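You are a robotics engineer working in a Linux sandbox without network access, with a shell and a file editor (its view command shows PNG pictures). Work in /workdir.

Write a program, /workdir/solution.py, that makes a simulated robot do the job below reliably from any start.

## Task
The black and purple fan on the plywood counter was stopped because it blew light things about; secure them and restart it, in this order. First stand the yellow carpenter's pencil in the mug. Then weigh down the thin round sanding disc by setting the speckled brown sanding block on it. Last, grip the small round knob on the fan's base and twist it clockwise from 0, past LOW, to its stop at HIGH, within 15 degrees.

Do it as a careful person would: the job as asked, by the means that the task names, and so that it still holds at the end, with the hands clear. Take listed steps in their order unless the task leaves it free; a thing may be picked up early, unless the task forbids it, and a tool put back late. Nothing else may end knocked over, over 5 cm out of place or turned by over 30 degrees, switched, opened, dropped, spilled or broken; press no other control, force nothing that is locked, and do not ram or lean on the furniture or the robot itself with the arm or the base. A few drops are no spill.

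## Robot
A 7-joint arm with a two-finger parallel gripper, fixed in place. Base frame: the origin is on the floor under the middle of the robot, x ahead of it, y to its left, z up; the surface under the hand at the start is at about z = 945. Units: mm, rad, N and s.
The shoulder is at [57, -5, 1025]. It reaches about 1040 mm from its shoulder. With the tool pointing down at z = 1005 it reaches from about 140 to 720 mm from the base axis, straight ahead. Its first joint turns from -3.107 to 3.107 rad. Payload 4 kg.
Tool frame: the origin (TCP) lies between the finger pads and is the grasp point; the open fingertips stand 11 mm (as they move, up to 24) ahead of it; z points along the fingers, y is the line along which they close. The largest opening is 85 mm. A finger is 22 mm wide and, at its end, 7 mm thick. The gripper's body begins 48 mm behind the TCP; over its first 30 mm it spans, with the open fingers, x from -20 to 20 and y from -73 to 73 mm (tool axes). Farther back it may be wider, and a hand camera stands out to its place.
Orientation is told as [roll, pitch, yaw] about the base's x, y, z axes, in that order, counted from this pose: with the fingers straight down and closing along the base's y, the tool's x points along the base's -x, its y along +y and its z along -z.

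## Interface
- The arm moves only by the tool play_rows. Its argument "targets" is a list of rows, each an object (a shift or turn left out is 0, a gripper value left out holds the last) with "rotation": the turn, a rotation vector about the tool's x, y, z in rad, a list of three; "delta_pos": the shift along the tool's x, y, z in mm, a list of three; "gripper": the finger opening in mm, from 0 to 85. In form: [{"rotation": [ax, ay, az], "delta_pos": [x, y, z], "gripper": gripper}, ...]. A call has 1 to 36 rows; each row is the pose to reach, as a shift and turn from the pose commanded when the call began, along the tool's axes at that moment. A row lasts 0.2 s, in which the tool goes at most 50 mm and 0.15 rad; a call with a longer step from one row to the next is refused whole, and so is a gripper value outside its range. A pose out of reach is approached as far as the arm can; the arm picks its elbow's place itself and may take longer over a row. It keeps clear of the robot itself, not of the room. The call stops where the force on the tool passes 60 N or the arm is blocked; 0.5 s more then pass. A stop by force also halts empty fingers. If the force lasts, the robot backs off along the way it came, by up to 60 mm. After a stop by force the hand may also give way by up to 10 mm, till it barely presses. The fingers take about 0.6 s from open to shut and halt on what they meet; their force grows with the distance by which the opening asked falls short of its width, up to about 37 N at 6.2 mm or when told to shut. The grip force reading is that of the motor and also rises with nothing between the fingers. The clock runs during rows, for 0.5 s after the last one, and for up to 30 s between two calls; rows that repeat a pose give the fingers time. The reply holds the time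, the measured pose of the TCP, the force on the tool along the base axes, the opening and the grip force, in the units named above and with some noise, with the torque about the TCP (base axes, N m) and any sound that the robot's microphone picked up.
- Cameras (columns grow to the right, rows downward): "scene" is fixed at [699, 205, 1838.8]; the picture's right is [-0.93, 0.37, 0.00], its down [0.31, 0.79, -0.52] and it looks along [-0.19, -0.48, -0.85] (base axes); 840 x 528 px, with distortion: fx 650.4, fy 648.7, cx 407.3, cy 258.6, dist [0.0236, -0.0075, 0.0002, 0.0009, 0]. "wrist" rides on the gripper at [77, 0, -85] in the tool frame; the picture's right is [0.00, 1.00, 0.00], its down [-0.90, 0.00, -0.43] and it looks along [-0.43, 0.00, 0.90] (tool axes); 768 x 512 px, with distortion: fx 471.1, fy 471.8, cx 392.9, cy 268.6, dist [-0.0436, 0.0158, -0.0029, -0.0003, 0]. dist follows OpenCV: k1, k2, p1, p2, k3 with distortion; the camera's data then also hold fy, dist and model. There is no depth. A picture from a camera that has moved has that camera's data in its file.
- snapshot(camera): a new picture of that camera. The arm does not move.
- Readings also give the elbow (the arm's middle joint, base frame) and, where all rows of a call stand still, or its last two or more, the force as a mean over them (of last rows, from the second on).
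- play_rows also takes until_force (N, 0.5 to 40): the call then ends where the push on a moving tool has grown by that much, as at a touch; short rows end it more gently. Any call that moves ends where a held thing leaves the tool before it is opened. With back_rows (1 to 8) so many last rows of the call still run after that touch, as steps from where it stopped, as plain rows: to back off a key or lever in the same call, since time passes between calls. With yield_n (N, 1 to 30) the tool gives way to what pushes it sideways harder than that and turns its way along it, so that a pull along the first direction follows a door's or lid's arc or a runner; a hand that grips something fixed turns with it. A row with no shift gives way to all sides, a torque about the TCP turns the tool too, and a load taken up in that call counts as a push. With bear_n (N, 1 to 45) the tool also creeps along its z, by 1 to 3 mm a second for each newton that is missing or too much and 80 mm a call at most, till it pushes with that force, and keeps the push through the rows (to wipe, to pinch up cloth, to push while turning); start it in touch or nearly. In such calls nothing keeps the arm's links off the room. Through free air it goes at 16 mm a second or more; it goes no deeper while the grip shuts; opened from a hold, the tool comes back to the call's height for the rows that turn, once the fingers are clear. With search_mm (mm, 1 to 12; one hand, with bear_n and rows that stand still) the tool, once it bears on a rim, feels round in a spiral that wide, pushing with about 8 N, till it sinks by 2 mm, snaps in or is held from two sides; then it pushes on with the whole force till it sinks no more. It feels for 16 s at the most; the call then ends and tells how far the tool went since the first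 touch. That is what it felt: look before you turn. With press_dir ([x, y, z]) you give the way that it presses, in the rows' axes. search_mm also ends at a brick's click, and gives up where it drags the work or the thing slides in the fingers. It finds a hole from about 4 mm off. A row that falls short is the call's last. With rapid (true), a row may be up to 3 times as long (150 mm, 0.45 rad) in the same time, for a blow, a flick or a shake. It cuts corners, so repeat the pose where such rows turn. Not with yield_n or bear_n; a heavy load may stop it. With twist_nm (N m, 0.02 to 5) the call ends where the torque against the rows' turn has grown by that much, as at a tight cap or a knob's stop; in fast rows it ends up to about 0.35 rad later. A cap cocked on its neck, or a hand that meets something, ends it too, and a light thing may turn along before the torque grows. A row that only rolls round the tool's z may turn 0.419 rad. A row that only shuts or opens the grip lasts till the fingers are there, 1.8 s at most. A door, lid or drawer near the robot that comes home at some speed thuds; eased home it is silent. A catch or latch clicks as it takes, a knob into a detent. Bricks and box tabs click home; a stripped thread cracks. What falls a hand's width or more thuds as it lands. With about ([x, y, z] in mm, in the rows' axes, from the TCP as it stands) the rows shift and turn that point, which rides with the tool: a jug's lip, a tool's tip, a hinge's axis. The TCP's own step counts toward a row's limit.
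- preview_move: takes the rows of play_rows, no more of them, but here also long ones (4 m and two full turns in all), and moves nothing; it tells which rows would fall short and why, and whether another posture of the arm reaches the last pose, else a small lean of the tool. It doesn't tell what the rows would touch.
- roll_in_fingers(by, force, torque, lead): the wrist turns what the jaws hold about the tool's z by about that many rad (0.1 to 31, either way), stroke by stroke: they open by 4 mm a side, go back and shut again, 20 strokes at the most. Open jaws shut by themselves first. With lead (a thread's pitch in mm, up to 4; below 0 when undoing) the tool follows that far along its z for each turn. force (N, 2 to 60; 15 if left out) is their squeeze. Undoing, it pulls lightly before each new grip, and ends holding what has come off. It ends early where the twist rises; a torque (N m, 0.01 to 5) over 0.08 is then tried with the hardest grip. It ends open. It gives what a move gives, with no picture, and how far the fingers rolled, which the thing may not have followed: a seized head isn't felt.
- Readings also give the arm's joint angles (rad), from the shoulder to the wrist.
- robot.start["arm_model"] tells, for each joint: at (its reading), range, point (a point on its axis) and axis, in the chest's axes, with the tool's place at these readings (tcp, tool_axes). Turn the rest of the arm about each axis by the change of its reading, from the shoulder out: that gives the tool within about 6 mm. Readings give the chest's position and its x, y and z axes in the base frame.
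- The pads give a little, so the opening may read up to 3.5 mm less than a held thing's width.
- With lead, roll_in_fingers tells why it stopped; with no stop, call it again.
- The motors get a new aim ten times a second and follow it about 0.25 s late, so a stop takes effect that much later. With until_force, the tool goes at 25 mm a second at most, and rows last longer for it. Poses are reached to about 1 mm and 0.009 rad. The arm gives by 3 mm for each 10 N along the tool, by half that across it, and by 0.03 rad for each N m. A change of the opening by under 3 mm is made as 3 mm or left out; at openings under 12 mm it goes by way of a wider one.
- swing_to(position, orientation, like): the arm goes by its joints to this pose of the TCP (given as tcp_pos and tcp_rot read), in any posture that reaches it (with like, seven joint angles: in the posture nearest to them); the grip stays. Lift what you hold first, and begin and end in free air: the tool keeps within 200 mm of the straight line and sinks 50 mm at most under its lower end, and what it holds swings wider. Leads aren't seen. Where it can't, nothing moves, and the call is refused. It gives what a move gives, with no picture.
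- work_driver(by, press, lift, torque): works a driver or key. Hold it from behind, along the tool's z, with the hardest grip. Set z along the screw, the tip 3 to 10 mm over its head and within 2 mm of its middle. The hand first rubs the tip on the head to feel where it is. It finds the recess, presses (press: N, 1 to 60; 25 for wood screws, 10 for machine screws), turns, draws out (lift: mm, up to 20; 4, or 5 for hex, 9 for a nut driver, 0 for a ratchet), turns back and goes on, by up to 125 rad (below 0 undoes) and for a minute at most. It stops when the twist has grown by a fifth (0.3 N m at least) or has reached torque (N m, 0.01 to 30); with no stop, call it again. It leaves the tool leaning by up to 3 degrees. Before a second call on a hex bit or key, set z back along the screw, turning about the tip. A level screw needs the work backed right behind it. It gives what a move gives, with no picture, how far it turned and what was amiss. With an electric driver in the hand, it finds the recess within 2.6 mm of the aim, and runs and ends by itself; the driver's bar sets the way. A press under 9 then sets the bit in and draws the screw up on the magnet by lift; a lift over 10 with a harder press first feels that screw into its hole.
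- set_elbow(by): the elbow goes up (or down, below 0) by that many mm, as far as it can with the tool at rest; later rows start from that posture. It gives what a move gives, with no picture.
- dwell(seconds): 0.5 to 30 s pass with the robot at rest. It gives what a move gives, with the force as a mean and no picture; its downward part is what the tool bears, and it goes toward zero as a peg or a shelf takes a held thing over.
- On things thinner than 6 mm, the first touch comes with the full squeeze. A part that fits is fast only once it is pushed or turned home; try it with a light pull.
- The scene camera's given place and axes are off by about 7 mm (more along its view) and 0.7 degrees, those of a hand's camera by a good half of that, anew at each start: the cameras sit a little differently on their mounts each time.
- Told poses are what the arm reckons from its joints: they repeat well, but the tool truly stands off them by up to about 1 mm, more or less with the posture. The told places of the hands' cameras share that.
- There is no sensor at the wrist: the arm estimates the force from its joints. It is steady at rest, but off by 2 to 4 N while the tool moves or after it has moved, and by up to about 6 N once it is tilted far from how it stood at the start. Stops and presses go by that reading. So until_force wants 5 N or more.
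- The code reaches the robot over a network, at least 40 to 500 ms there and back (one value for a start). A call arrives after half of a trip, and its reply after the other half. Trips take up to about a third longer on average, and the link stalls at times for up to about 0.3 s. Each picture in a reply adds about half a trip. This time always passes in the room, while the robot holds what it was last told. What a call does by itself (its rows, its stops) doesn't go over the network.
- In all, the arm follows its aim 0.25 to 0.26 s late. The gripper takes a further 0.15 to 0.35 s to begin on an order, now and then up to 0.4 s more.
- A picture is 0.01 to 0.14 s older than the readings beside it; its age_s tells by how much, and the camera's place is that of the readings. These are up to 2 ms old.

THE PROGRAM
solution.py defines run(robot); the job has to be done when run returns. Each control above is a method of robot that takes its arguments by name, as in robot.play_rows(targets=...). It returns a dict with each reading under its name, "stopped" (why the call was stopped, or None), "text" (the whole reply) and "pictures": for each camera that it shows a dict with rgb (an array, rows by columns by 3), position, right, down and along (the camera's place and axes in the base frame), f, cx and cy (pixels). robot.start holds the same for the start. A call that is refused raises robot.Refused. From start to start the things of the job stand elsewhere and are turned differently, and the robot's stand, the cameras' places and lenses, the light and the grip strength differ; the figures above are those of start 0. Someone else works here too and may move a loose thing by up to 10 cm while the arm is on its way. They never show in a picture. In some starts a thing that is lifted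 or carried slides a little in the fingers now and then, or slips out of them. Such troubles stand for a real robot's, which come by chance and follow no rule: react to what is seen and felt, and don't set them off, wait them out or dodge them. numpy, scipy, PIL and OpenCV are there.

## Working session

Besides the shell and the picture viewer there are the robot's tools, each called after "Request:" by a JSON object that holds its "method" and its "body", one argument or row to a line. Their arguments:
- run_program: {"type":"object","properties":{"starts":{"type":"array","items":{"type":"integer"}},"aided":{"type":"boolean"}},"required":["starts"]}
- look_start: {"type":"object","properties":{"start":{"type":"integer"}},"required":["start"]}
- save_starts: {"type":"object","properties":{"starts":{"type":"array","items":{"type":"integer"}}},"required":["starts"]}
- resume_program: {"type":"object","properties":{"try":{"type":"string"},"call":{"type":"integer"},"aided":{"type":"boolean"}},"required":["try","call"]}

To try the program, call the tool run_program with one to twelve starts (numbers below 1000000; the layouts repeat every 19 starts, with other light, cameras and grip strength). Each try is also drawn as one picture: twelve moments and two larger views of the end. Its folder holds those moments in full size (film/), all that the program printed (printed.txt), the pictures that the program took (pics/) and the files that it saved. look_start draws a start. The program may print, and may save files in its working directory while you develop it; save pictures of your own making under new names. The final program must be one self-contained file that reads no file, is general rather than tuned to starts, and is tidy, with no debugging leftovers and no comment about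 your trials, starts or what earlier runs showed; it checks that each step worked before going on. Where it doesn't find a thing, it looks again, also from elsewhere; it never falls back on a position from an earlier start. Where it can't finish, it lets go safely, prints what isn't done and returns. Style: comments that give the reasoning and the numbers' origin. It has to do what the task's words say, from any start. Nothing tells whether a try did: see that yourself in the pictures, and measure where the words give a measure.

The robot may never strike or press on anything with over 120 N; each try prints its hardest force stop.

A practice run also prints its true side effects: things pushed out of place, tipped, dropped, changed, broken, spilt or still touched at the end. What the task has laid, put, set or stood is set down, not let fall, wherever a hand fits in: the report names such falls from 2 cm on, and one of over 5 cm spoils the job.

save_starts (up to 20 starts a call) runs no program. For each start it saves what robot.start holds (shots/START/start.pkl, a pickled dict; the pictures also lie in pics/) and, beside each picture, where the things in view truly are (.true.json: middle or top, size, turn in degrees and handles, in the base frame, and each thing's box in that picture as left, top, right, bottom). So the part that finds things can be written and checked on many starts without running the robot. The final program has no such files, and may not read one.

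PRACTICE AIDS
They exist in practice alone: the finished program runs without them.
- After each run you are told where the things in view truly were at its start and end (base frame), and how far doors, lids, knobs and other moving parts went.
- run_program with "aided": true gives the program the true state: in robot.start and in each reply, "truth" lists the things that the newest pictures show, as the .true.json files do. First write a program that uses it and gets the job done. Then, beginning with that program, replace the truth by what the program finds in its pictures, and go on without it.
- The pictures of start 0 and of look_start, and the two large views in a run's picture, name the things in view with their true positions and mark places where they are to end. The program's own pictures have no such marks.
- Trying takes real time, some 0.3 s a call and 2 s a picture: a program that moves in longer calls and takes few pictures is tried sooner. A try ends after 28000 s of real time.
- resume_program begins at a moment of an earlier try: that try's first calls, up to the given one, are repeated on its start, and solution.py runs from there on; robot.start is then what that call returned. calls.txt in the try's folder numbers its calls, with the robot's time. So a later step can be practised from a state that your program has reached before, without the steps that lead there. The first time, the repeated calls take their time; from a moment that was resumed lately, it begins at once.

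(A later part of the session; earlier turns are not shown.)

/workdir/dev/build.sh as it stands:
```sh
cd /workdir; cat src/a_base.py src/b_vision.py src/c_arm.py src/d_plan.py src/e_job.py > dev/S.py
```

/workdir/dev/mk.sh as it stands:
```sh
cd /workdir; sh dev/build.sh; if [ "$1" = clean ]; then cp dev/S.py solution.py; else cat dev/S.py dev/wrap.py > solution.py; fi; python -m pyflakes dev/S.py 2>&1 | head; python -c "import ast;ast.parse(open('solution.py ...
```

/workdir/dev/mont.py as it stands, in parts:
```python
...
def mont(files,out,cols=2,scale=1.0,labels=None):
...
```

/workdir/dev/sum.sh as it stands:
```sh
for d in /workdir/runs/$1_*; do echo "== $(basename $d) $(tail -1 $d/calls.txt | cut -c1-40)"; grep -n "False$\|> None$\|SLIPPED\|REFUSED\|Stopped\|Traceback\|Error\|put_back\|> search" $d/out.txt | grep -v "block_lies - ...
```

Request:
{"method": "run_program", "body": {
  "starts": [314,103,106,125,139,142],
  "aided": true
}}

```text
start 314: the program ran to its end; ended at 218 s after 90 calls; force stops 0; side effects: none; picture: runs/033_start314/film.png
truly, at the start (base frame, mm): carpenter pencil middle [210.0, -398.0, 948.0], turned -124.0 degrees; mug middle [322.0, -301.0, 992.0], turned -46.0 degrees; sanding block middle [356.0, -697.0, 960.0], turned -31.0 degrees; spare sanding disc middle [588.0, -721.0, 946.0], turned 104.0 degrees; jobsite fan speed dial middle [192.0, -916.0, 995.0], turned to 0.0 degrees (shut 0.0, open 120.0)
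truly, at the end (base frame, mm): carpenter pencil middle [327.0, -280.0, 1020.0], turned 24.0 degrees; mug middle [322.0, -301.0, 992.0], turned -46.0 degrees; sanding block middle [590.0, -724.0, 962.0], turned -54.0 degrees; spare sanding disc middle [588.0, -721.0, 946.0], turned 104.0 degrees; jobsite fan speed dial middle [191.0, -917.0, 995.0], turned to 120.0 degrees (shut 0.0, open 120.0)
truly, parts that move: jobsite fan speed dial turns from 0 (shut) to 120 (open) degrees: 0 at the start, 0 to 120 on the way, 120 at the end; jobsite fan rotor turns from 0 (shut) to 360 (open) degrees: 0 at the start, 0 to 203804 on the way, 203804 at the end; jobsite fan head turns from -20 (shut) to 60 (open) degrees: 27 at the start, 27 to 27.2 on the way, 27.2 at the end; jobsite fan battery release catch turns from 0 (shut) to 14 (open) degrees: -0 at the start, -0 to -0 on the way, -0 at the end

start 103: the program ran to its end; ended at 216 s after 93 calls; force stops 0; side effects: none; picture: runs/033_start103/film.png
truly, at the start (base frame, mm): carpenter pencil middle [326.0, -318.0, 948.0], turned -68.0 degrees; mug middle [392.0, -107.0, 992.0], turned -71.0 degrees; sanding block middle [456.0, -326.0, 960.0], turned 46.0 degrees; spare sanding disc middle [601.0, -208.0, 946.0], turned -175.0 degrees; jobsite fan speed dial middle [555.0, -562.0, 995.0], turned to 0.0 degrees (shut 0.0, open 120.0)
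truly, at the end (base frame, mm): carpenter pencil middle [396.0, -69.0, 1031.0], turned -118.0 degrees; mug middle [392.0, -107.0, 992.0], turned -71.0 degrees; sanding block middle [604.0, -210.0, 962.0], turned -6.0 degrees; spare sanding disc middle [601.0, -208.0, 946.0], turned -175.0 degrees; jobsite fan speed dial middle [555.0, -564.0, 995.0], turned to 120.0 degrees (shut 0.0, open 120.0); jobsite fan rotor middle [606.0, -591.0, 1201.0], turned to 227205.7 degrees (shut 0.0, open 360.0); jobsite fan head middle [612.0, -594.0, 1197.0], turned to 27.2 degrees (shut -20.0, open 60.0)
truly, parts that move: jobsite fan speed dial turns from 0 (shut) to 120 (open) degrees: 0 at the start, 0 to 120 on the way, 120 at the end; jobsite fan rotor turns from 0 (shut) to 360 (open) degrees: 0 at the start, 0 to 227206 on the way, 227206 at the end; jobsite fan head turns from -20 (shut) to 60 (open) degrees: 27 at the start, 27 to 27.2 on the way, 27.2 at the end; jobsite fan battery release catch turns from 0 (shut) to 14 (open) degrees: -0 at the start, -0 to -0 on the way, -0 at the end

start 106: the program ran to its end; ended at 244 s after 90 calls; force stops 0; side effects: none; picture: runs/033_start106/film.png
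truly, at the start (base frame, mm): carpenter pencil middle [392.0, -247.0, 948.0], turned 69.0 degrees; mug middle [432.0, 107.0, 992.0], turned -6.0 degrees; sanding block middle [506.0, -174.0, 960.0], turned 26.0 degrees; spare sanding disc middle [582.0, -26.0, 946.0], turned 173.0 degrees; jobsite fan speed dial middle [620.0, -512.0, 995.0], turned to 0.0 degrees (shut 0.0, open 120.0)
truly, at the end (base frame, mm): carpenter pencil middle [415.0, 133.0, 1031.0], turned -88.0 degrees; mug middle [432.0, 107.0, 992.0], turned -6.0 degrees; sanding block middle [582.0, -26.0, 962.0], turned 28.0 degrees; spare sanding disc middle [582.0, -26.0, 946.0], turned 173.0 degrees; jobsite fan speed dial middle [620.0, -511.0, 995.0], turned to 119.5 degrees (shut 0.0, open 120.0)
truly, parts that move: jobsite fan speed dial turns from 0 (shut) to 120 (open) degrees: 0 at the start, 0 to 119.5 on the way, 119.5 at the end; jobsite fan rotor turns from 0 (shut) to 360 (open) degrees: 0 at the start, 0 to 223924 on the way, 223924 at the end; jobsite fan head turns from -20 (shut) to 60 (open) degrees: 27 at the start, 27 to 27.2 on the way, 27.2 at the end; jobsite fan battery release catch turns from 0 (shut) to 14 (open) degrees: -0 at the start, -0 to -0 on the way, -0 at the end

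start 125: the program ran to its end; ended at 225 s after 90 calls; force stops 0; side effects: none; picture: runs/033_start125/film.png
truly, at the start (base frame, mm): carpenter pencil middle [392.0, -247.0, 948.0], turned 69.0 degrees; mug middle [432.0, 107.0, 992.0], turned -6.0 degrees; sanding block middle [506.0, -174.0, 960.0], turned 26.0 degrees; spare sanding disc middle [582.0, -26.0, 946.0], turned 173.0 degrees; jobsite fan speed dial middle [620.0, -512.0, 995.0], turned to 0.0 degrees (shut 0.0, open 120.0)
truly, at the end (base frame, mm): carpenter pencil middle [417.0, 133.0, 1031.0], turned -91.0 degrees; mug middle [432.0, 107.0, 992.0], turned -6.0 degrees; sanding block middle [583.0, -24.0, 962.0], turned 27.0 degrees; spare sanding disc middle [582.0, -26.0, 946.0], turned 173.0 degrees; jobsite fan speed dial middle [620.0, -511.0, 995.0], turned to 120.0 degrees (shut 0.0, open 120.0)
truly, parts that move: jobsite fan speed dial turns from 0 (shut) to 120 (open) degrees: 0 at the start, 0 to 120 on the way, 120 at the end; jobsite fan rotor turns from 0 (shut) to 360 (open) degrees: 0 at the start, 0 to 204126 on the way, 204126 at the end; jobsite fan head turns from -20 (shut) to 60 (open) degrees: 27 at the start, 27 to 27.2 on the way, 27.2 at the end; jobsite fan battery release catch turns from 0 (shut) to 14 (open) degrees: -0 at the start, -0 to -0 on the way, -0 at the end

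start 139: the program ran to its end; ended at 258 s after 103 calls; force stops 0; side effects: none; picture: runs/033_start139/film.png
truly, at the start (base frame, mm): carpenter pencil middle [397.0, -191.0, 948.0], turned 19.0 degrees; mug middle [402.0, 63.0, 992.0], turned 101.0 degrees; sanding block middle [579.0, -270.0, 960.0], turned 79.0 degrees; spare sanding disc middle [706.0, -244.0, 946.0], turned 110.0 degrees; jobsite fan speed dial middle [600.0, -512.0, 995.0], turned to 0.0 degrees (shut 0.0, open 120.0)
truly, at the end (base frame, mm): carpenter pencil middle [406.0, 70.0, 1031.0], turned -91.0 degrees; mug middle [402.0, 63.0, 992.0], turned 101.0 degrees; sanding block middle [708.0, -245.0, 962.0], turned 145.0 degrees; spare sanding disc middle [706.0, -244.0, 946.0], turned 110.0 degrees; jobsite fan speed dial middle [600.0, -511.0, 995.0], turned to 120.0 degrees (shut 0.0, open 120.0); jobsite fan rotor middle [651.0, -539.0, 1201.0], turned to 258637.2 degrees (shut 0.0, open 360.0); jobsite fan head middle [658.0, -542.0, 1197.0], turned to 27.3 degrees (shut -20.0, open 60.0)
truly, parts that move: jobsite fan speed dial turns from 0 (shut) to 120 (open) degrees: 0 at the start, 0 to 120 on the way, 120 at the end; jobsite fan rotor turns from 0 (shut) to 360 (open) degrees: 0 at the start, 0 to 258637 on the way, 258637 at the end; jobsite fan head turns from -20 (shut) to 60 (open) degrees: 27 at the start, 27 to 27.3 on the way, 27.3 at the end; jobsite fan battery release catch turns from 0 (shut) to 14 (open) degrees: -0 at the start, -0 to -0 on the way, -0 at the end

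start 142: the program ran to its end; ended at 270 s after 113 calls; force stops 0; side effects: none; picture: runs/033_start142/film.png
truly, at the start (base frame, mm): carpenter pencil middle [380.0, -184.0, 948.0], turned -85.0 degrees; mug middle [499.0, -253.0, 992.0], turned 98.0 degrees; sanding block middle [640.0, -307.0, 960.0], turned -152.0 degrees; spare sanding disc middle [719.0, -139.0, 946.0], turned 150.0 degrees; jobsite fan speed dial middle [694.0, -562.0, 995.0], turned to 0.0 degrees (shut 0.0, open 120.0)
truly, at the end (base frame, mm): carpenter pencil middle [497.0, -294.0, 1031.0], turned 75.0 degrees; mug middle [499.0, -253.0, 992.0], turned 98.0 degrees; sanding block middle [719.0, -138.0, 962.0], turned -162.0 degrees; spare sanding disc middle [719.0, -139.0, 946.0], turned 150.0 degrees; jobsite fan speed dial middle [694.0, -562.0, 995.0], turned to 120.0 degrees (shut 0.0, open 120.0)
truly, parts that move: jobsite fan speed dial turns from 0 (shut) to 120 (open) degrees: 0 at the start, 0 to 120 on the way, 120 at the end; jobsite fan rotor turns from 0 (shut) to 360 (open) degrees: 0 at the start, 0 to 233056 on the way, 233056 at the end; jobsite fan head turns from -20 (shut) to 60 (open) degrees: 27 at the start, 27 to 27.3 on the way, 27.3 at the end; jobsite fan battery release catch turns from 0 (shut) to 14 (open) degrees: -0 at the start, -0 to -0 on the way, -0 at the end
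```

```bash
cd /workdir; sh dev/sum.sh 033; grep -h -B1 "is_at mug" runs/033_*/out.txt | cut -c1-110; grep -B4 -A3 "is_at.*False\|close_in.*None" runs/033_start142/out.txt runs/033_start139/out.txt | cut -c1-150
```

```text
== 033_start103 93 216.2 s swing_to

== 033_start106 90 243.8 s swing_to

== 033_start125 90 225.4 s swing_to

== 033_start139 103 257.8 s swing_to

== 033_start142 113 270.3 s swing_to
97:pick_block -> False;

== 033_start314 90 217.6 s swing_to

   fit mug [383.6 -93.4 285. ] 0.31 shown 0.53 err [-2.22 -4.32] true yaw -71.0 z 992.0
  is_at mug -> True
--
   fit mug [414.3 109.  365. ] 0.35 shown 0.50 err [1.18 0.01] true yaw -6.0 z 992.0
  is_at mug -> True
--
   fit mug [414.5 107.3 350. ] 0.33 shown 0.53 err [ 1.38 -1.73] true yaw -6.0 z 992.0
  is_at mug -> True
--
   fit mug [405.9  45.2  80. ] 0.33 shown 0.47 err [0.28 0.81] true yaw 101.0 z 992.0
  is_at mug -> True
--
   fit mug [ 501.6 -268.5   80. ] 0.17 shown 0.47 err [-0.07  3.27] true yaw 98.0 z 992.0
  is_at mug -> True
--
   fit mug [ 304.8 -288.7  300. ] 0.31 shown 0.53 err [-3.95 -1.39] true yaw -46.0 z 992.0
  is_at mug -> True
```

```bash
cd /workdir; sed -n 86,100p runs/033_start142/out.txt | cut -c1-170; sh dev/mk.sh clean 2>&1 | tail -1; cp solution.py dev/final_c.py; md5sum solution.py; grep -n "truth\|open(\|pickle\|start [0-9]" solution.py; awk 'length>120' solution.py | wc -l
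```

```text
  # 41 wrist
   fit block [ 641.8 -304.4   27.8] 0.48 shown 1.00 err [1.83 2.64] true yaw -152.0 z 960.0
   fit mug [ 501.4 -270.3    0. ] 0.14 shown 0.60 err [-0.2   1.53] true yaw 98.0 z 992.0
> plan_block
> pick_block
  # 42 swing t 108.4 [-0.72  0.68 -0.01  0.88 -0.4   1.43  1.22]
  take -> Way[0.   0.44 0.  ][ 613.8 -319.2 1074.6]
  # 43 wrist
   fit block [ 640.3 -304.6   28.7] 0.55 shown 1.00 err [0.27 2.36] true yaw -152.0 z 960.0
  close_in block -> Way[0.   0.44 0.  ][ 612.5 -319.9 1074.6]
  # 45 play_rows t 115.3 z 989.4 stopped in row 22: the force on the tool changed by as much  []
pick_block -> False
> inspect disc
  # 47 swing t 122.5 [-0.2   0.55  0.02  0.77 -0.01  1.48  0.01]
  take -> Way0.[ 677.8 -127.3 1168.9]
1289 dev/S.py
1a1c77ae9a171b47ffdc7e93ac40e01a  solution.py
0
```

Request:
{"method": "run_program", "body": {
  "starts": [400,401,402,403,404,405,406,407,408]
}}

```text
start 400: the program ran to its end; ended at 244 s after 103 calls; force stops 0; side effects: none; picture: runs/034_start400/film.png
truly, at the start (base frame, mm): carpenter pencil middle [441.0, -262.0, 948.0], turned -86.0 degrees; mug middle [520.0, 58.0, 992.0], turned -60.0 degrees; sanding block middle [515.0, -274.0, 960.0], turned -94.0 degrees; spare sanding disc middle [550.0, -139.0, 946.0], turned 177.0 degrees; jobsite fan speed dial middle [601.0, -512.0, 995.0], turned to 0.0 degrees (shut 0.0, open 120.0)
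truly, at the end (base frame, mm): carpenter pencil middle [515.0, 98.0, 1031.0], turned -93.0 degrees; mug middle [520.0, 58.0, 992.0], turned -60.0 degrees; sanding block middle [551.0, -141.0, 962.0], turned -31.0 degrees; spare sanding disc middle [550.0, -139.0, 946.0], turned 177.0 degrees; jobsite fan speed dial middle [601.0, -512.0, 995.0], turned to 120.0 degrees (shut 0.0, open 120.0); jobsite fan rotor middle [652.0, -539.0, 1201.0], turned to 246677.5 degrees (shut 0.0, open 360.0); jobsite fan head middle [659.0, -543.0, 1197.0], turned to 27.3 degrees (shut -20.0, open 60.0)
truly, parts that move: jobsite fan speed dial turns from 0 (shut) to 120 (open) degrees: 0 at the start, 0 to 120 on the way, 120 at the end; jobsite fan rotor turns from 0 (shut) to 360 (open) degrees: 0 at the start, 0 to 246678 on the way, 246678 at the end; jobsite fan head turns from -20 (shut) to 60 (open) degrees: 27 at the start, 27 to 27.3 on the way, 27.3 at the end; jobsite fan battery release catch turns from 0 (shut) to 14 (open) degrees: -0 at the start, -0 to -0 on the way, -0 at the end

start 401: the program ran to its end; ended at 250 s after 100 calls; force stops 0; side effects: none; picture: runs/034_start401/film.png
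truly, at the start (base frame, mm): carpenter pencil middle [387.0, -260.0, 948.0], turned 110.0 degrees; mug middle [396.0, 113.0, 992.0], turned -151.0 degrees; sanding block middle [640.0, -267.0, 960.0], turned 103.0 degrees; spare sanding disc middle [662.0, -33.0, 946.0], turned 98.0 degrees; jobsite fan speed dial middle [654.0, -512.0, 995.0], turned to 0.0 degrees (shut 0.0, open 120.0)
truly, at the end (base frame, mm): carpenter pencil middle [408.0, 135.0, 1016.0], turned 109.0 degrees; mug middle [396.0, 113.0, 992.0], turned -151.0 degrees; sanding block middle [665.0, -33.0, 962.0], turned 162.0 degrees; spare sanding disc middle [662.0, -33.0, 946.0], turned 98.0 degrees; jobsite fan speed dial middle [654.0, -512.0, 995.0], turned to 120.0 degrees (shut 0.0, open 120.0)
truly, parts that move: jobsite fan speed dial turns from 0 (shut) to 120 (open) degrees: 0 at the start, 0 to 120 on the way, 120 at the end; jobsite fan rotor turns from 0 (shut) to 360 (open) degrees: 0 at the start, 0 to 212056 on the way, 212056 at the end; jobsite fan head turns from -20 (shut) to 60 (open) degrees: 27 at the start, 27 to 27.2 on the way, 27.2 at the end; jobsite fan battery release catch turns from 0 (shut) to 14 (open) degrees: -0 at the start, -0 to -0 on the way, -0 at the end

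start 402: the program ran to its end; ended at 273 s after 104 calls; force stops 0; side effects: none; picture: runs/034_start402/film.png
truly, at the start (base frame, mm): carpenter pencil middle [409.0, -255.0, 948.0], turned -97.0 degrees; mug middle [442.0, 73.0, 992.0], turned -42.0 degrees; sanding block middle [481.0, -245.0, 960.0], turned -86.0 degrees; spare sanding disc middle [734.0, -210.0, 946.0], turned 120.0 degrees; jobsite fan speed dial middle [560.0, -512.0, 995.0], turned to 0.0 degrees (shut 0.0, open 120.0)
truly, at the end (base frame, mm): carpenter pencil middle [426.0, 99.0, 1016.0], turned 92.0 degrees; mug middle [442.0, 73.0, 992.0], turned -42.0 degrees; sanding block middle [734.0, -212.0, 962.0], turned -47.0 degrees; spare sanding disc middle [734.0, -210.0, 946.0], turned 120.0 degrees; jobsite fan speed dial middle [560.0, -514.0, 995.0], turned to 120.0 degrees (shut 0.0, open 120.0); jobsite fan rotor middle [611.0, -541.0, 1201.0], turned to 363226.7 degrees (shut 0.0, open 360.0); jobsite fan head middle [617.0, -544.0, 1197.0], turned to 27.3 degrees (shut -20.0, open 60.0)
truly, parts that move: jobsite fan speed dial turns from 0 (shut) to 120 (open) degrees: 0 at the start, 0 to 120 on the way, 120 at the end; jobsite fan rotor turns from 0 (shut) to 360 (open) degrees: 0 at the start, 0 to 363227 on the way, 363227 at the end; jobsite fan head turns from -20 (shut) to 60 (open) degrees: 27 at the start, 27 to 27.3 on the way, 27.3 at the end; jobsite fan battery release catch turns from 0 (shut) to 14 (open) degrees: -0 at the start, -0 to -0 on the way, -0 at the end

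start 403: the program ran to its end; ended at 239 s after 109 calls; force stops 0; side effects: none; picture: runs/034_start403/film.png
truly, at the start (base frame, mm): carpenter pencil middle [479.0, -356.0, 948.0], turned 66.0 degrees; mug middle [508.0, -142.0, 992.0], turned 1.0 degrees; sanding block middle [645.0, -170.0, 960.0], turned 172.0 degrees; spare sanding disc middle [861.0, -92.0, 946.0], turned 101.0 degrees; jobsite fan speed dial middle [699.0, -512.0, 995.0], turned to 0.0 degrees (shut 0.0, open 120.0)
truly, at the end (base frame, mm): carpenter pencil middle [481.0, -162.0, 1021.0], turned -113.0 degrees; mug middle [508.0, -142.0, 992.0], turned 1.0 degrees; sanding block middle [864.0, -94.0, 962.0], turned -173.0 degrees; spare sanding disc middle [861.0, -92.0, 946.0], turned 101.0 degrees; jobsite fan speed dial middle [699.0, -513.0, 995.0], turned to 120.0 degrees (shut 0.0, open 120.0)
truly, parts that move: jobsite fan speed dial turns from 0 (shut) to 120 (open) degrees: 0 at the start, 0 to 120 on the way, 120 at the end; jobsite fan rotor turns from 0 (shut) to 360 (open) degrees: 0 at the start, 0 to 189825 on the way, 189825 at the end; jobsite fan head turns from -20 (shut) to 60 (open) degrees: 27 at the start, 27 to 27.2 on the way, 27.2 at the end; jobsite fan battery release catch turns from 0 (shut) to 14 (open) degrees: -0 at the start, -0 to -0 on the way, -0 at the end

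start 404: the program ran to its end; ended at 256 s after 114 calls; force stops 0; side effects: none; picture: runs/034_start404/film.png
truly, at the start (base frame, mm): carpenter pencil middle [177.0, -393.0, 948.0], turned 54.0 degrees; mug middle [376.0, -374.0, 992.0], turned -67.0 degrees; sanding block middle [271.0, -572.0, 960.0], turned -63.0 degrees; spare sanding disc middle [472.0, -706.0, 946.0], turned 65.0 degrees; jobsite fan speed dial middle [143.0, -867.0, 995.0], turned to 0.0 degrees (shut 0.0, open 120.0)
truly, at the end (base frame, mm): carpenter pencil middle [382.0, -354.0, 1016.0], turned 27.0 degrees; mug middle [376.0, -374.0, 992.0], turned -67.0 degrees; sanding block middle [473.0, -708.0, 962.0], turned -60.0 degrees; spare sanding disc middle [472.0, -706.0, 946.0], turned 65.0 degrees; jobsite fan speed dial middle [142.0, -868.0, 995.0], turned to 120.0 degrees (shut 0.0, open 120.0)
truly, parts that move: jobsite fan speed dial turns from 0 (shut) to 120 (open) degrees: 0 at the start, 0 to 120 on the way, 120 at the end; jobsite fan rotor turns from 0 (shut) to 360 (open) degrees: 0 at the start, 0 to 202141 on the way, 202141 at the end; jobsite fan head turns from -20 (shut) to 60 (open) degrees: 27 at the start, 27 to 27.2 on the way, 27.2 at the end; peninsula far cabinet top drawer slides from 0 (shut) to 410 (open) mm: 0 at the start, 0 to 0 on the way, 0 at the end; jobsite fan battery release catch turns from 0 (shut) to 14 (open) degrees: -0 at the start, -0 to -0 on the way, -0 at the end
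The block has slipped from the fingers; looking for it again.

start 405: the program ran to its end; ended at 248 s after 103 calls; force stops 0; side effects: none; picture: runs/034_start405/film.png
truly, at the start (base frame, mm): carpenter pencil middle [397.0, -191.0, 948.0], turned 19.0 degrees; mug middle [402.0, 63.0, 992.0], turned 101.0 degrees; sanding block middle [579.0, -270.0, 960.0], turned 79.0 degrees; spare sanding disc middle [706.0, -244.0, 946.0], turned 110.0 degrees; jobsite fan speed dial middle [600.0, -512.0, 995.0], turned to 0.0 degrees (shut 0.0, open 120.0)
truly, at the end (base frame, mm): carpenter pencil middle [406.0, 70.0, 1031.0], turned -94.0 degrees; mug middle [402.0, 63.0, 992.0], turned 101.0 degrees; sanding block middle [708.0, -243.0, 962.0], turned 144.0 degrees; spare sanding disc middle [706.0, -244.0, 946.0], turned 110.0 degrees; jobsite fan speed dial middle [600.0, -511.0, 995.0], turned to 120.0 degrees (shut 0.0, open 120.0); jobsite fan rotor middle [651.0, -539.0, 1201.0], turned to 251817.4 degrees (shut 0.0, open 360.0); jobsite fan head middle [658.0, -542.0, 1197.0], turned to 27.3 degrees (shut -20.0, open 60.0)
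truly, parts that move: jobsite fan speed dial turns from 0 (shut) to 120 (open) degrees: 0 at the start, 0 to 120 on the way, 120 at the end; jobsite fan rotor turns from 0 (shut) to 360 (open) degrees: 0 at the start, 0 to 251817 on the way, 251817 at the end; jobsite fan head turns from -20 (shut) to 60 (open) degrees: 27 at the start, 27 to 27.3 on the way, 27.3 at the end; jobsite fan battery release catch turns from 0 (shut) to 14 (open) degrees: -0 at the start, -0 to -0 on the way, -0 at the end

start 406: the program ran to its end; ended at 100 s after 39 calls; force stops 0; side effects: none; picture: runs/034_start406/film.png
truly, at the start (base frame, mm): carpenter pencil middle [370.0, 467.0, 948.0], turned -90.0 degrees; mug middle [303.0, 477.0, 992.0], turned -94.0 degrees; sanding block middle [171.0, 586.0, 960.0], turned 89.0 degrees; spare sanding disc middle [35.0, 781.0, 946.0], turned 42.0 degrees; jobsite fan speed dial middle [562.0, 714.0, 995.0], turned to 0.0 degrees (shut 0.0, open 120.0)
truly, at the end (base frame, mm): carpenter pencil middle [370.0, 467.0, 948.0], turned -90.0 degrees; mug middle [303.0, 477.0, 992.0], turned -94.0 degrees; sanding block middle [171.0, 586.0, 960.0], turned 89.0 degrees; spare sanding disc middle [35.0, 781.0, 946.0], turned 42.0 degrees; jobsite fan speed dial middle [562.0, 714.0, 995.0], turned to 0.0 degrees (shut 0.0, open 120.0)
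truly, parts that move: jobsite fan speed dial turns from 0 (shut) to 120 (open) degrees: 0 at the start, 0 to 0 on the way, 0 at the end; jobsite fan rotor turns from 0 (shut) to 360 (open) degrees: 0 at the start, 0 to 0 on the way, 0 at the end; jobsite fan head turns from -20 (shut) to 60 (open) degrees: 27 at the start, 27 to 27 on the way, 27 at the end
Stopped: the fan could not be found. Not done: stand the pencil in the mug; set the block on the disc; turn the knob to HIGH.

start 407: the program ran to its end; ended at 177 s after 68 calls; force stops 0; side effects: none; picture: runs/034_start407/film.png
truly, at the start (base frame, mm): carpenter pencil middle [326.0, -318.0, 948.0], turned -68.0 degrees; mug middle [392.0, -107.0, 992.0], turned -71.0 degrees; sanding block middle [456.0, -326.0, 960.0], turned 46.0 degrees; spare sanding disc middle [601.0, -208.0, 946.0], turned -174.0 degrees; jobsite fan speed dial middle [555.0, -562.0, 995.0], turned to 0.0 degrees (shut 0.0, open 120.0)
truly, at the end (base frame, mm): carpenter pencil middle [396.0, -69.0, 1031.0], turned -119.0 degrees; mug middle [392.0, -107.0, 992.0], turned -71.0 degrees; sanding block middle [601.0, -209.0, 962.0], turned -6.0 degrees; spare sanding disc middle [601.0, -208.0, 946.0], turned -174.0 degrees; jobsite fan speed dial middle [555.0, -562.0, 995.0], turned to 0.0 degrees (shut 0.0, open 120.0); jobsite fan rotor middle [606.0, -589.0, 1201.0], turned to 0.0 degrees (shut 0.0, open 360.0); jobsite fan head middle [613.0, -593.0, 1197.0], turned to 27.0 degrees (shut -20.0, open 60.0)
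truly, parts that move: jobsite fan speed dial turns from 0 (shut) to 120 (open) degrees: 0 at the start, 0 to 0 on the way, 0 at the end; jobsite fan rotor turns from 0 (shut) to 360 (open) degrees: 0 at the start, 0 to 0 on the way, 0 at the end; jobsite fan head turns from -20 (shut) to 60 (open) degrees: 27 at the start, 27 to 27 on the way, 27 at the end; jobsite fan battery release catch turns from 0 (shut) to 14 (open) degrees: -0 at the start, -0 to -0 on the way, -0 at the end
Stopped: the fan's knob could not be seen. Not done: turn the knob to HIGH.

start 408: the program ran to its end; ended at 316 s after 132 calls; force stops 0; side effects: none; picture: runs/034_start408/film.png
truly, at the start (base frame, mm): carpenter pencil middle [380.0, -184.0, 948.0], turned -85.0 degrees; mug middle [499.0, -253.0, 992.0], turned 98.0 degrees; sanding block middle [640.0, -307.0, 960.0], turned -152.0 degrees; spare sanding disc middle [719.0, -139.0, 946.0], turned 150.0 degrees; jobsite fan speed dial middle [694.0, -562.0, 995.0], turned to 0.0 degrees (shut 0.0, open 120.0)
truly, at the end (base frame, mm): carpenter pencil middle [501.0, -295.0, 1031.0], turned 80.0 degrees; mug middle [499.0, -253.0, 992.0], turned 98.0 degrees; sanding block middle [720.0, -141.0, 962.0], turned -162.0 degrees; spare sanding disc middle [719.0, -139.0, 946.0], turned 150.0 degrees; jobsite fan speed dial middle [694.0, -560.0, 995.0], turned to 120.0 degrees (shut 0.0, open 120.0)
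truly, parts that move: jobsite fan speed dial turns from 0 (shut) to 120 (open) degrees: 0 at the start, 0 to 120 on the way, 120 at the end; jobsite fan rotor turns from 0 (shut) to 360 (open) degrees: 0 at the start, 0 to 322715 on the way, 322715 at the end; jobsite fan head turns from -20 (shut) to 60 (open) degrees: 27 at the start, 27 to 27.4 on the way, 27.4 at the end; jobsite fan battery release catch turns from 0 (shut) to 14 (open) degrees: -0 at the start, -0 to -0 on the way, -0 at the end
```

```bash
cd /workdir; md5sum solution.py; ls runs/034_start406/pics/*.png | xargs -n1 basename | tr '\n' ' '; echo; ls runs/034_start407/pics/*.png | xargs -n1 basename | tr '\n' ' '; cat dev/mont.py; python - <<'E'
import sys,glob,os,cv2; sys.path.insert(0,'/workdir/dev')
from mont import mont
F=sorted(glob.glob('/workdir/runs/034_start406/pics/*.png'))[2:]
mont([cv2.resize(cv2.imread(f),(768,512)) for f in F],'/workdir/dev/m1.png',4,0.6,[os.path.basename(f)[:3] for f in F])
F=sorted(glob.glob('/workdir/runs/034_start407/pics/*.png')); F=F[2:5]+F[-6:]
mont([cv2.resize(cv2.imread(f),(768,512)) for f in F],'/workdir/dev/m2.png',3,0.8,[os.path.basename(f)[:3] for f in F])
E
```

```text
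1a1c77ae9a171b47ffdc7e93ac40e01a  solution.py
000_scene.png 000_wrist.png 001_scene.png 028_wrist.png 045_wrist.png 
000_scene.png 000_wrist.png 001_scene.png 004_wrist.png 007_wrist.png 010_wrist.png 013_wrist.png 015_wrist.png 018_wrist.png 022_wrist.png 026_wrist.png 038_wrist.png 043_wrist.png 055_wrist.png 057_wrist.png 060_wrist.png 063_wrist.png 067_wrist.png 081_wrist.png 083_wrist.png 086_wrist.png 088_wrist.png import sys,cv2,numpy as np
def mont(files,out,cols=2,scale=1.0,labels=None):
    ims=[cv2.imread(f) if isinstance(f,str) else f for f in files]
    ims=[cv2.resize(i,None,fx=scale,fy=scale,interpolation=cv2.INTER_AREA if scale<1 else cv2.INTER_CUBIC) for i in ims]
    h=max(i.shape[0] for i in ims); w=max(i.shape[1] for i in ims)
    rows=(len(ims)+cols-1)//cols
    M=np.zeros((rows*h,cols*w,3),np.uint8)
    for k,i in enumerate(ims):
        r,c=divmod(k,cols); M[r*h:r*h+i.shape[0],c*w:c*w+i.shape[1]]=i
        cv2.putText(M,str(labels[k] if labels else k),(c*w+5,r*h+18),0,0.6,(0,255,0),2)
    cv2.imwrite(out,M)
```

View /workdir/dev/m1.png

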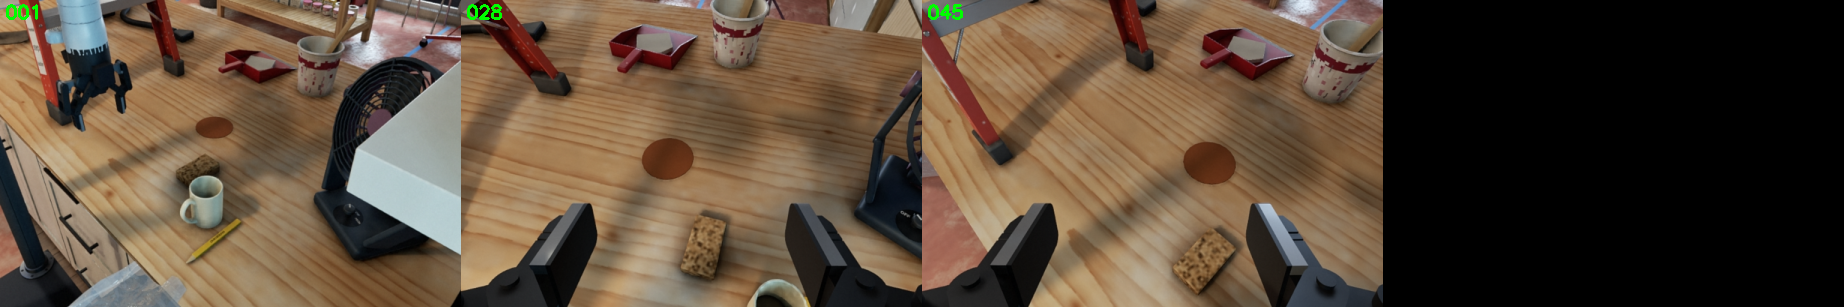

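View /workdir/dev/m2.png

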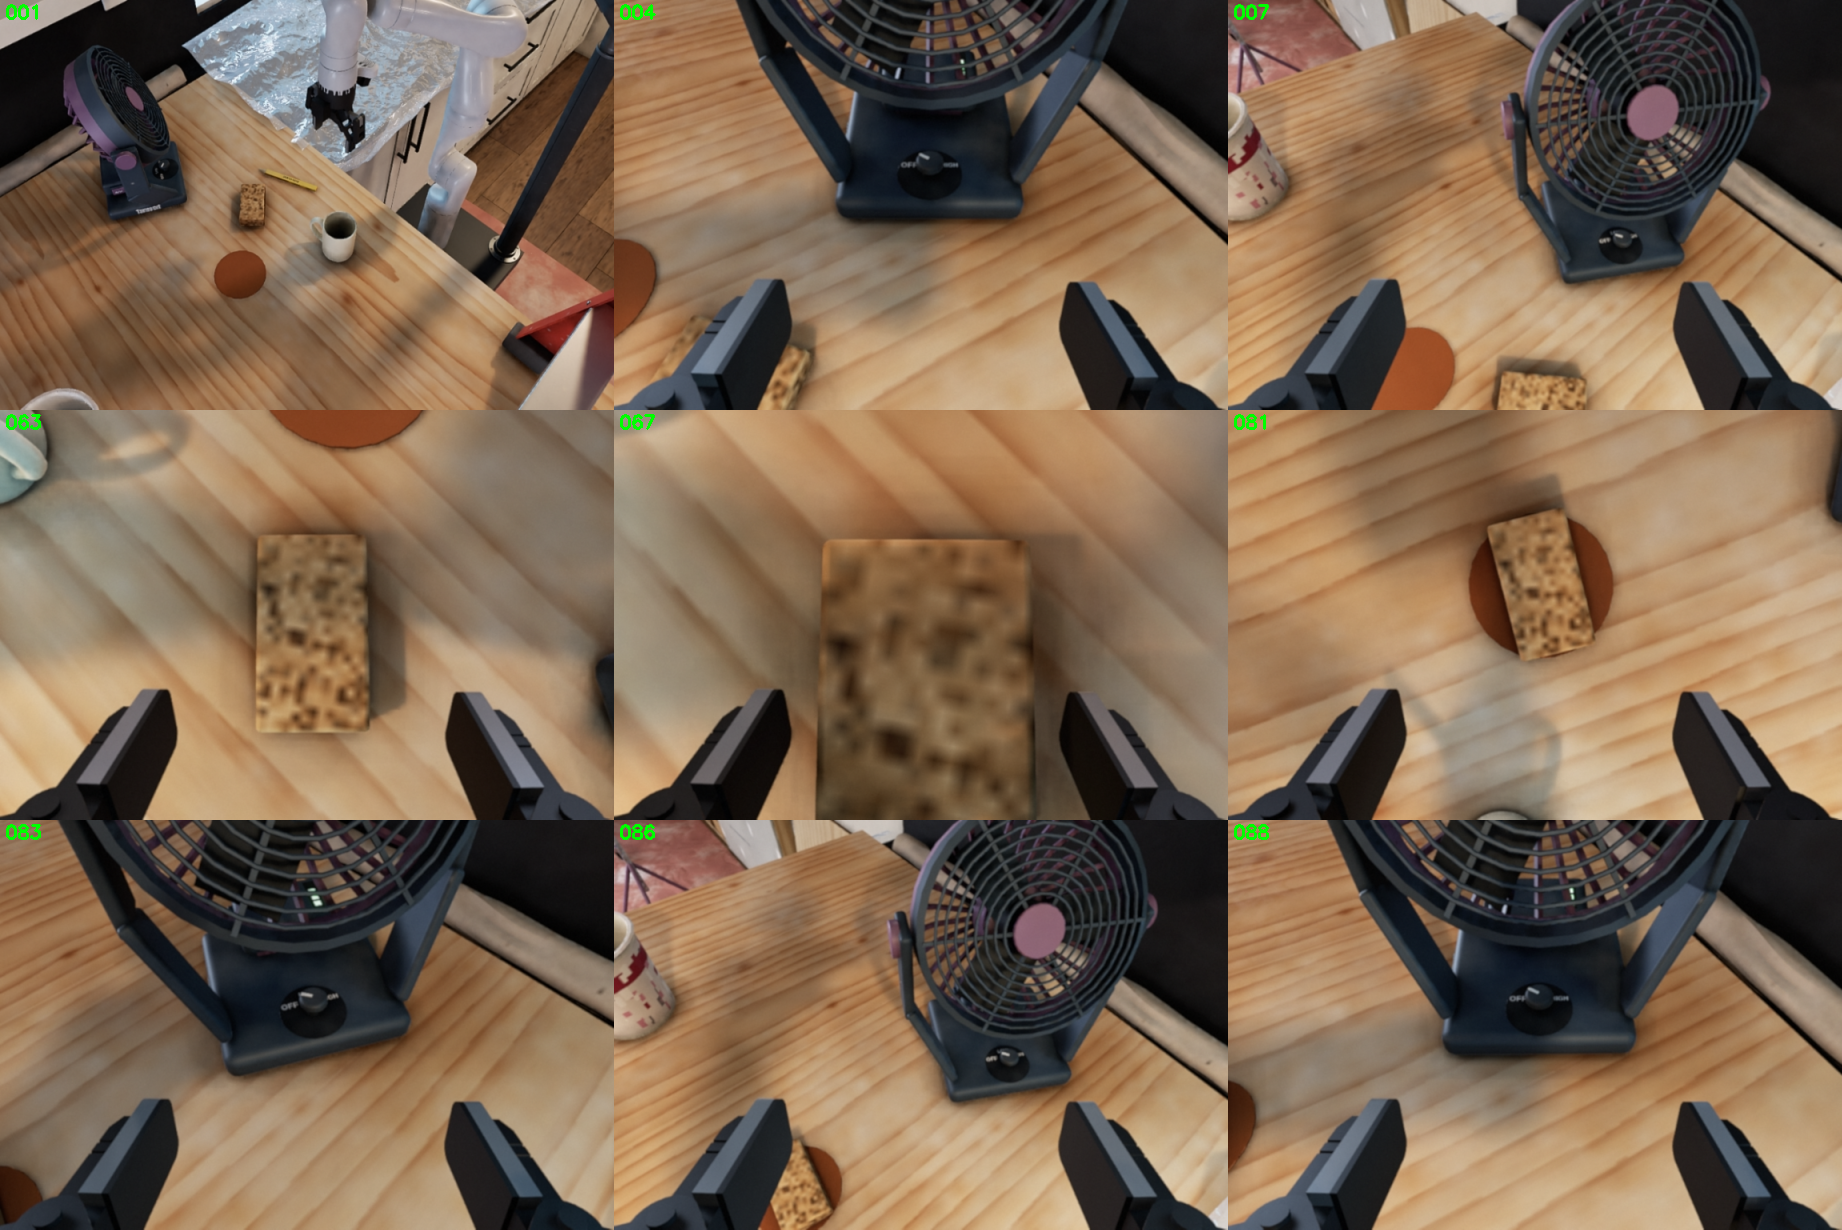

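```bash
cd /workdir; cat runs/034_start406/calls.txt | cut -c1-60 | tr '\n' ';'; sh dev/mk.sh 2>&1 | tail -1
```

```text
1 0.1 s snapshot;2 15.8 s play_rows;3 21.2 s play_rows;4 25.5 s swing_to;5 35.0 s play_rows;6 43.5 s play_rows;7 46.0 s play_rows;8 47.2 s play_rows;9 48.2 s play_rows;10 49.2 s play_rows;11 50.1 s play_rows;12 51.3 s play_rows;13 55.4 s swing_to;14 59.3 s swing_to;15 59.4 s snapshot;16 64.6 s swing_to;17 72.9 s play_rows;18 73.9 s play_rows;19 74.9 s play_rows;20 75.8 s play_rows;21 77.1 s play_rows;22 79.2 s swing_to;23 85.1 s swing_to;24 85.2 s snapshot;25 89.1 s swing_to;26 97.0 s play_rows;27 100.2 s play_rows;1289 dev/S.py
```

Request:
{"method": "run_program", "body": {
  "starts": [406,407],
  "aided": true
}}

```text
start 406: the program ran to its end; ended at 201 s after 48 calls; force stops 0; side effects: none; picture: runs/035_start406/film.png
truly, at the start (base frame, mm): carpenter pencil middle [370.0, 467.0, 948.0], turned -90.0 degrees; mug middle [303.0, 477.0, 992.0], turned -94.0 degrees; sanding block middle [171.0, 586.0, 960.0], turned 89.0 degrees; spare sanding disc middle [35.0, 781.0, 946.0], turned 42.0 degrees; jobsite fan speed dial middle [562.0, 714.0, 995.0], turned to 0.0 degrees (shut 0.0, open 120.0)
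truly, at the end (base frame, mm): carpenter pencil middle [370.0, 467.0, 948.0], turned -90.0 degrees; mug middle [303.0, 477.0, 992.0], turned -94.0 degrees; sanding block middle [171.0, 586.0, 960.0], turned 89.0 degrees; spare sanding disc middle [35.0, 781.0, 946.0], turned 42.0 degrees; jobsite fan speed dial middle [562.0, 714.0, 995.0], turned to 0.0 degrees (shut 0.0, open 120.0)
truly, parts that move: jobsite fan speed dial turns from 0 (shut) to 120 (open) degrees: 0 at the start, 0 to 0 on the way, 0 at the end
Stopped: the fan could not be found. Not done: stand the pencil in the mug; set the block on the disc; turn the knob to HIGH.

start 407: the program ran to its end; ended at 39 s after 8 calls; force stops 0; side effects: none; picture: runs/035_start407/film.png
truly, at the start (base frame, mm): carpenter pencil middle [326.0, -318.0, 948.0], turned -68.0 degrees; mug middle [392.0, -107.0, 992.0], turned -71.0 degrees; sanding block middle [456.0, -326.0, 960.0], turned 46.0 degrees; spare sanding disc middle [601.0, -208.0, 946.0], turned -174.0 degrees; jobsite fan speed dial middle [555.0, -562.0, 995.0], turned to 0.0 degrees (shut 0.0, open 120.0)
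truly, at the end (base frame, mm): carpenter pencil middle [326.0, -318.0, 948.0], turned -68.0 degrees; mug middle [392.0, -107.0, 992.0], turned -71.0 degrees; sanding block middle [456.0, -326.0, 960.0], turned 46.0 degrees; spare sanding disc middle [601.0, -208.0, 946.0], turned -174.0 degrees; jobsite fan speed dial middle [555.0, -562.0, 995.0], turned to 0.0 degrees (shut 0.0, open 120.0); jobsite fan rotor middle [606.0, -589.0, 1201.0], turned to 0.0 degrees (shut 0.0, open 360.0); jobsite fan head middle [613.0, -593.0, 1197.0], turned to 27.0 degrees (shut -20.0, open 60.0)
truly, parts that move: jobsite fan speed dial turns from 0 (shut) to 120 (open) degrees: 0 at the start, 0 to 0 on the way, 0 at the end; jobsite fan rotor turns from 0 (shut) to 360 (open) degrees: 0 at the start, 0 to 0 on the way, 0 at the end; jobsite fan head turns from -20 (shut) to 60 (open) degrees: 27 at the start, 27 to 27 on the way, 27 at the end; jobsite fan battery release catch turns from 0 (shut) to 14 (open) degrees: -0 at the start, -0 to -0 on the way, -0 at the end
Stopped: the fan's knob could not be seen. Not done: stand the pencil in the mug; set the block on the disc; turn the knob to HIGH.
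```

```bash
cd /workdir; cut -c1-230 runs/035_start406/out.txt | head -70; echo; cut -c1-160 runs/035_start407/out.txt
```

```text
# 1 scene
 fit pencil [353.6 474.5  90. ] 0.92 shown 1.00 err [-16.4   7.5] true yaw -90.0 z 948.0
 fit block [155.6 595.1  89.4] 0.33 shown 1.00 err [-15.4   9.1] true yaw 89.0 z 960.0
 fit disc [ 13.4 792.5   0. ] 0.77 shown 1.00 err [-21.6  11.5] true yaw 42.0 z 946.0
 fit mug [285.3 502.8   0. ] 0.16 shown 1.00 err [-19.    6.8] true yaw -94.0 z 992.0
 fit fan [543.  729.   60.8] 0.1 shown 1.00 err [-19.  15.] true yaw None z 995.0
> search fan
  REFUSED swing_to it found no way there; nothing moved from [ 1.28  0.13  0.02  1.12 -0.    1.89  1.88] to [ 1.29 -0.34  0.    1.7   0.    0.55 -0.  ] [ 189.1  441.5 1380. ]
  # 4 swing t 25.3 [ 0.03 -0.01 -1.41  1.61  0.33  0.72 -0.25]
  REFUSED swing_to it found no way there; nothing moved from [ 0.03 -0.01 -1.41  1.61  0.33  0.72 -0.25] to [ 1.29 -0.27  0.    1.54  0.    0.8  -0.  ] [ 189.1  441.5 1380. ]
  REFUSED swing_to it found no way there; nothing moved from [-0.04  0.55 -2.37  1.53  1.25  1.33 -0.84] to [ 0.62  0.12 -1.18  1.44  0.63  1.18 -0.42] [ 132.1  488.4 1231.2]
  REFUSED swing_to it found no way there; nothing moved from [ 0.53  0.41 -1.72  1.45  1.06  1.46 -0.71] to [ 1.29 -0.19  0.    1.36  0.    1.03 -0.  ] [ 189.1  441.5 1380. ]
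  take -> None
  REFUSED swing_to it found no way there; nothing moved from [ 0.09  0.48 -2.19  1.34  1.06  1.45 -0.68] to [ 0.99  0.11 -1.1   1.45  1.1   1.33 -0.98] [ 111.2  496.2 1306.8]
  REFUSED swing_to it found no way there; nothing moved from [ 0.88  0.5  -1.78  1.45  1.55  1.82 -1.11] to [ 1.9  -0.14  0.    1.57  1.14  1.22 -1.27] [ 189.1  441.5 1380. ]
  # 19 swing t 119. [ 1.43 -0.04 -0.2   1.66  1.03  1.42 -1.1 ]
  REFUSED swing_to it found no way there; nothing moved from [ 1.43 -0.04 -0.2   1.66  1.03  1.42 -1.1 ] to [ 1.84 -0.1   0.    1.41  0.94  1.28 -1.09] [ 189.1  441.5 1380. ]
  REFUSED swing_to it found no way there; nothing moved from [ 3.06 -0.23  1.05  1.59  1.24  1.62 -1.23] to [ 1.76 -0.04  0.    1.23  0.77  1.38 -0.92] [ 189.1  441.5 1380. ]
  take -> None
  # 22 swing t 131.2 [ 1.79 -0.23  0.48  1.58  0.03  1.42  0.05]
  # 23 swing t 135.5 [ 0.68 -0.13  0.01  1.56 -1.14  1.22  1.28]
  take -> Way0.[ 189.1  441.5 1380. ]
  # 24 wrist
  camera_error -> [ 1.52  2.8  -6.88]
   fit fan [487.2 866.2 167.6] 0. shown 0.82 err [-74.8 152.2] true yaw None z 995.0
  # 25 swing t 141.2 [ 1.2   0.4  -0.04  1.88 -0.07  1.87  0.12]
  REFUSED swing_to it found no way there; nothing moved from [ 1.2   0.4  -0.04  1.88 -0.07  1.87  0.12] to [ 1.96  0.22  0.    1.19  1.24  1.77 -1.47] [ 189.1  441.5 1380. ]
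  REFUSED swing_to it found no way there; nothing moved from [ 1.4   0.31 -0.79  1.21  1.41  1.97 -1.45] to [ 1.92  0.24  0.    1.04  1.12  1.8  -1.35] [ 189.1  441.5 1380. ]
  REFUSED swing_to it found no way there; nothing moved from [ 1.37  0.36 -0.91  1.11  1.47  2.04 -1.44] to [ 1.86  0.27  0.    0.87  1.    1.86 -1.24] [ 189.1  441.5 1380. ]
  take -> None
  # 31 swing t 180.4 [ 0.97  0.24 -0.48  1.15  0.12  1.91  0.01]
  # 32 swing t 185.3 [ 0.56  0.23 -0.07  1.18 -1.23  1.76  1.46]
  take -> Way0.[ 189.1  441.5 1380. ]
  # 33 wrist
  camera_error -> [ 1.56  3.04 -6.92]
   fit fan [ 128.7 1148.9  105.2] 0. shown 1.00 err [-433.3  434.9] true yaw None z 995.0
Stopped: the fan could not be found. Not done: stand the pencil in the mug; set the block on the disc; turn the knob to HIGH.
> withdraw
  # 34 swing t 189.3 [ 0.9  -0.12 -0.05  1.44 -0.62  1.16  0.74]
  REFUSED swing_to it found no way there; nothing moved from [ 0.9  -0.12 -0.05  1.44 -0.62  1.16  0.74] to [ 1.29 -0.34  0.    1.7   0.    0.55 -0.  ] [ 189.1  441.5 1380. ]
  take -> Way0.[ 189.1  441.5 1380. ]

# 1 scene
 fit pencil [ 307.5 -308.   112.5] 0.53 shown 1.00 err [-18.5  10. ] true yaw -68.0 z 948.0
 fit block [ 439.3 -311.3   44.5] 0.26 shown 1.00 err [-16.7  14.7] true yaw 46.0 z 960.0
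 fit disc [ 584.4 -199.2    0. ] 0.89 shown 1.00 err [-16.6   8.8] true yaw -174.0 z 946.0
 fit mug [367.9 -82.    0. ] 0.15 shown 1.00 err [-17.9   7. ] true yaw -71.0 z 992.0
 fit fan [ 536.7 -550.7  331.5] 0.57 shown 1.00 err [-18.3  11.3] true yaw None z 995.0
> inspect fan
  # 2 swing t 17.8 [-1.28  0.07  0.13  1.84 -1.18  0.84  1.58]
  take -> Way0.[ 352.4 -450.5 1183.4]
  # 3 wrist
  camera_error -> [-1.4   0.94  0.42]
   fit fan [ 555.8 -566.1  332.2] 0.5 shown 1.00 err [ 0.84 -4.13] true yaw None z 995.0
   fit block [ 464.8 -361.6  139.2] 0.02 shown 0.42 err [  8.8 -35.6] true yaw 46.0 z 960.0
   fit mug [ 223.1 -117.6    0. ] 0. shown 0.00 err [-162.7  -28.6] true yaw -71.0 z 992.0
find_pointer -> None
> search fan
  # 4 swing t 24.5 [-0.71 -0.27 -0.01  1.53 -0.03  0.8   0.02]
  take -> Way0.[ 417.1 -289.9 1380. ]
  # 5 wrist
  camera_error -> [-1.62  0.91  0.53]
   fit fan [ 551.7 -565.4  345.5] 0.3 shown 1.00 err [-3.28 -3.38] true yaw None z 995.0
> inspect fan
  # 6 swing t 31.9 [-1.28  0.07  0.04  1.84 -1.16  0.71  1.5 ]
  take -> Way0.[ 373.2 -455.  1183.4]
  # 7 wrist
  camera_error -> [-1.4   0.94  0.42]
   fit fan [ 555.7 -565.4  332.5] 0.47 shown 1.00 err [ 0.74 -3.41] true yaw None z 995.0
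   fit block [ 421.4 -362.2   45.3] 0.01 shown 0.24 err [-34.6 -36.2] true yaw 46.0 z 960.0
   fit mug [ 223.1 -117.6    0. ] 0. shown 0.00 err [-162.7  -28.6] true yaw -71.0 z 992.0
find_pointer -> None
Stopped: the fan's knob could not be seen. Not done: stand the pencil in the mug; set the block on the disc; turn the knob to HIGH.
> withdraw
  # 8 swing t 38.4 [-0.7  -0.27 -0.01  1.54 -0.01  0.79  0.02]
  take -> Way0.[ 417.1 -289.9 1380. ]
```

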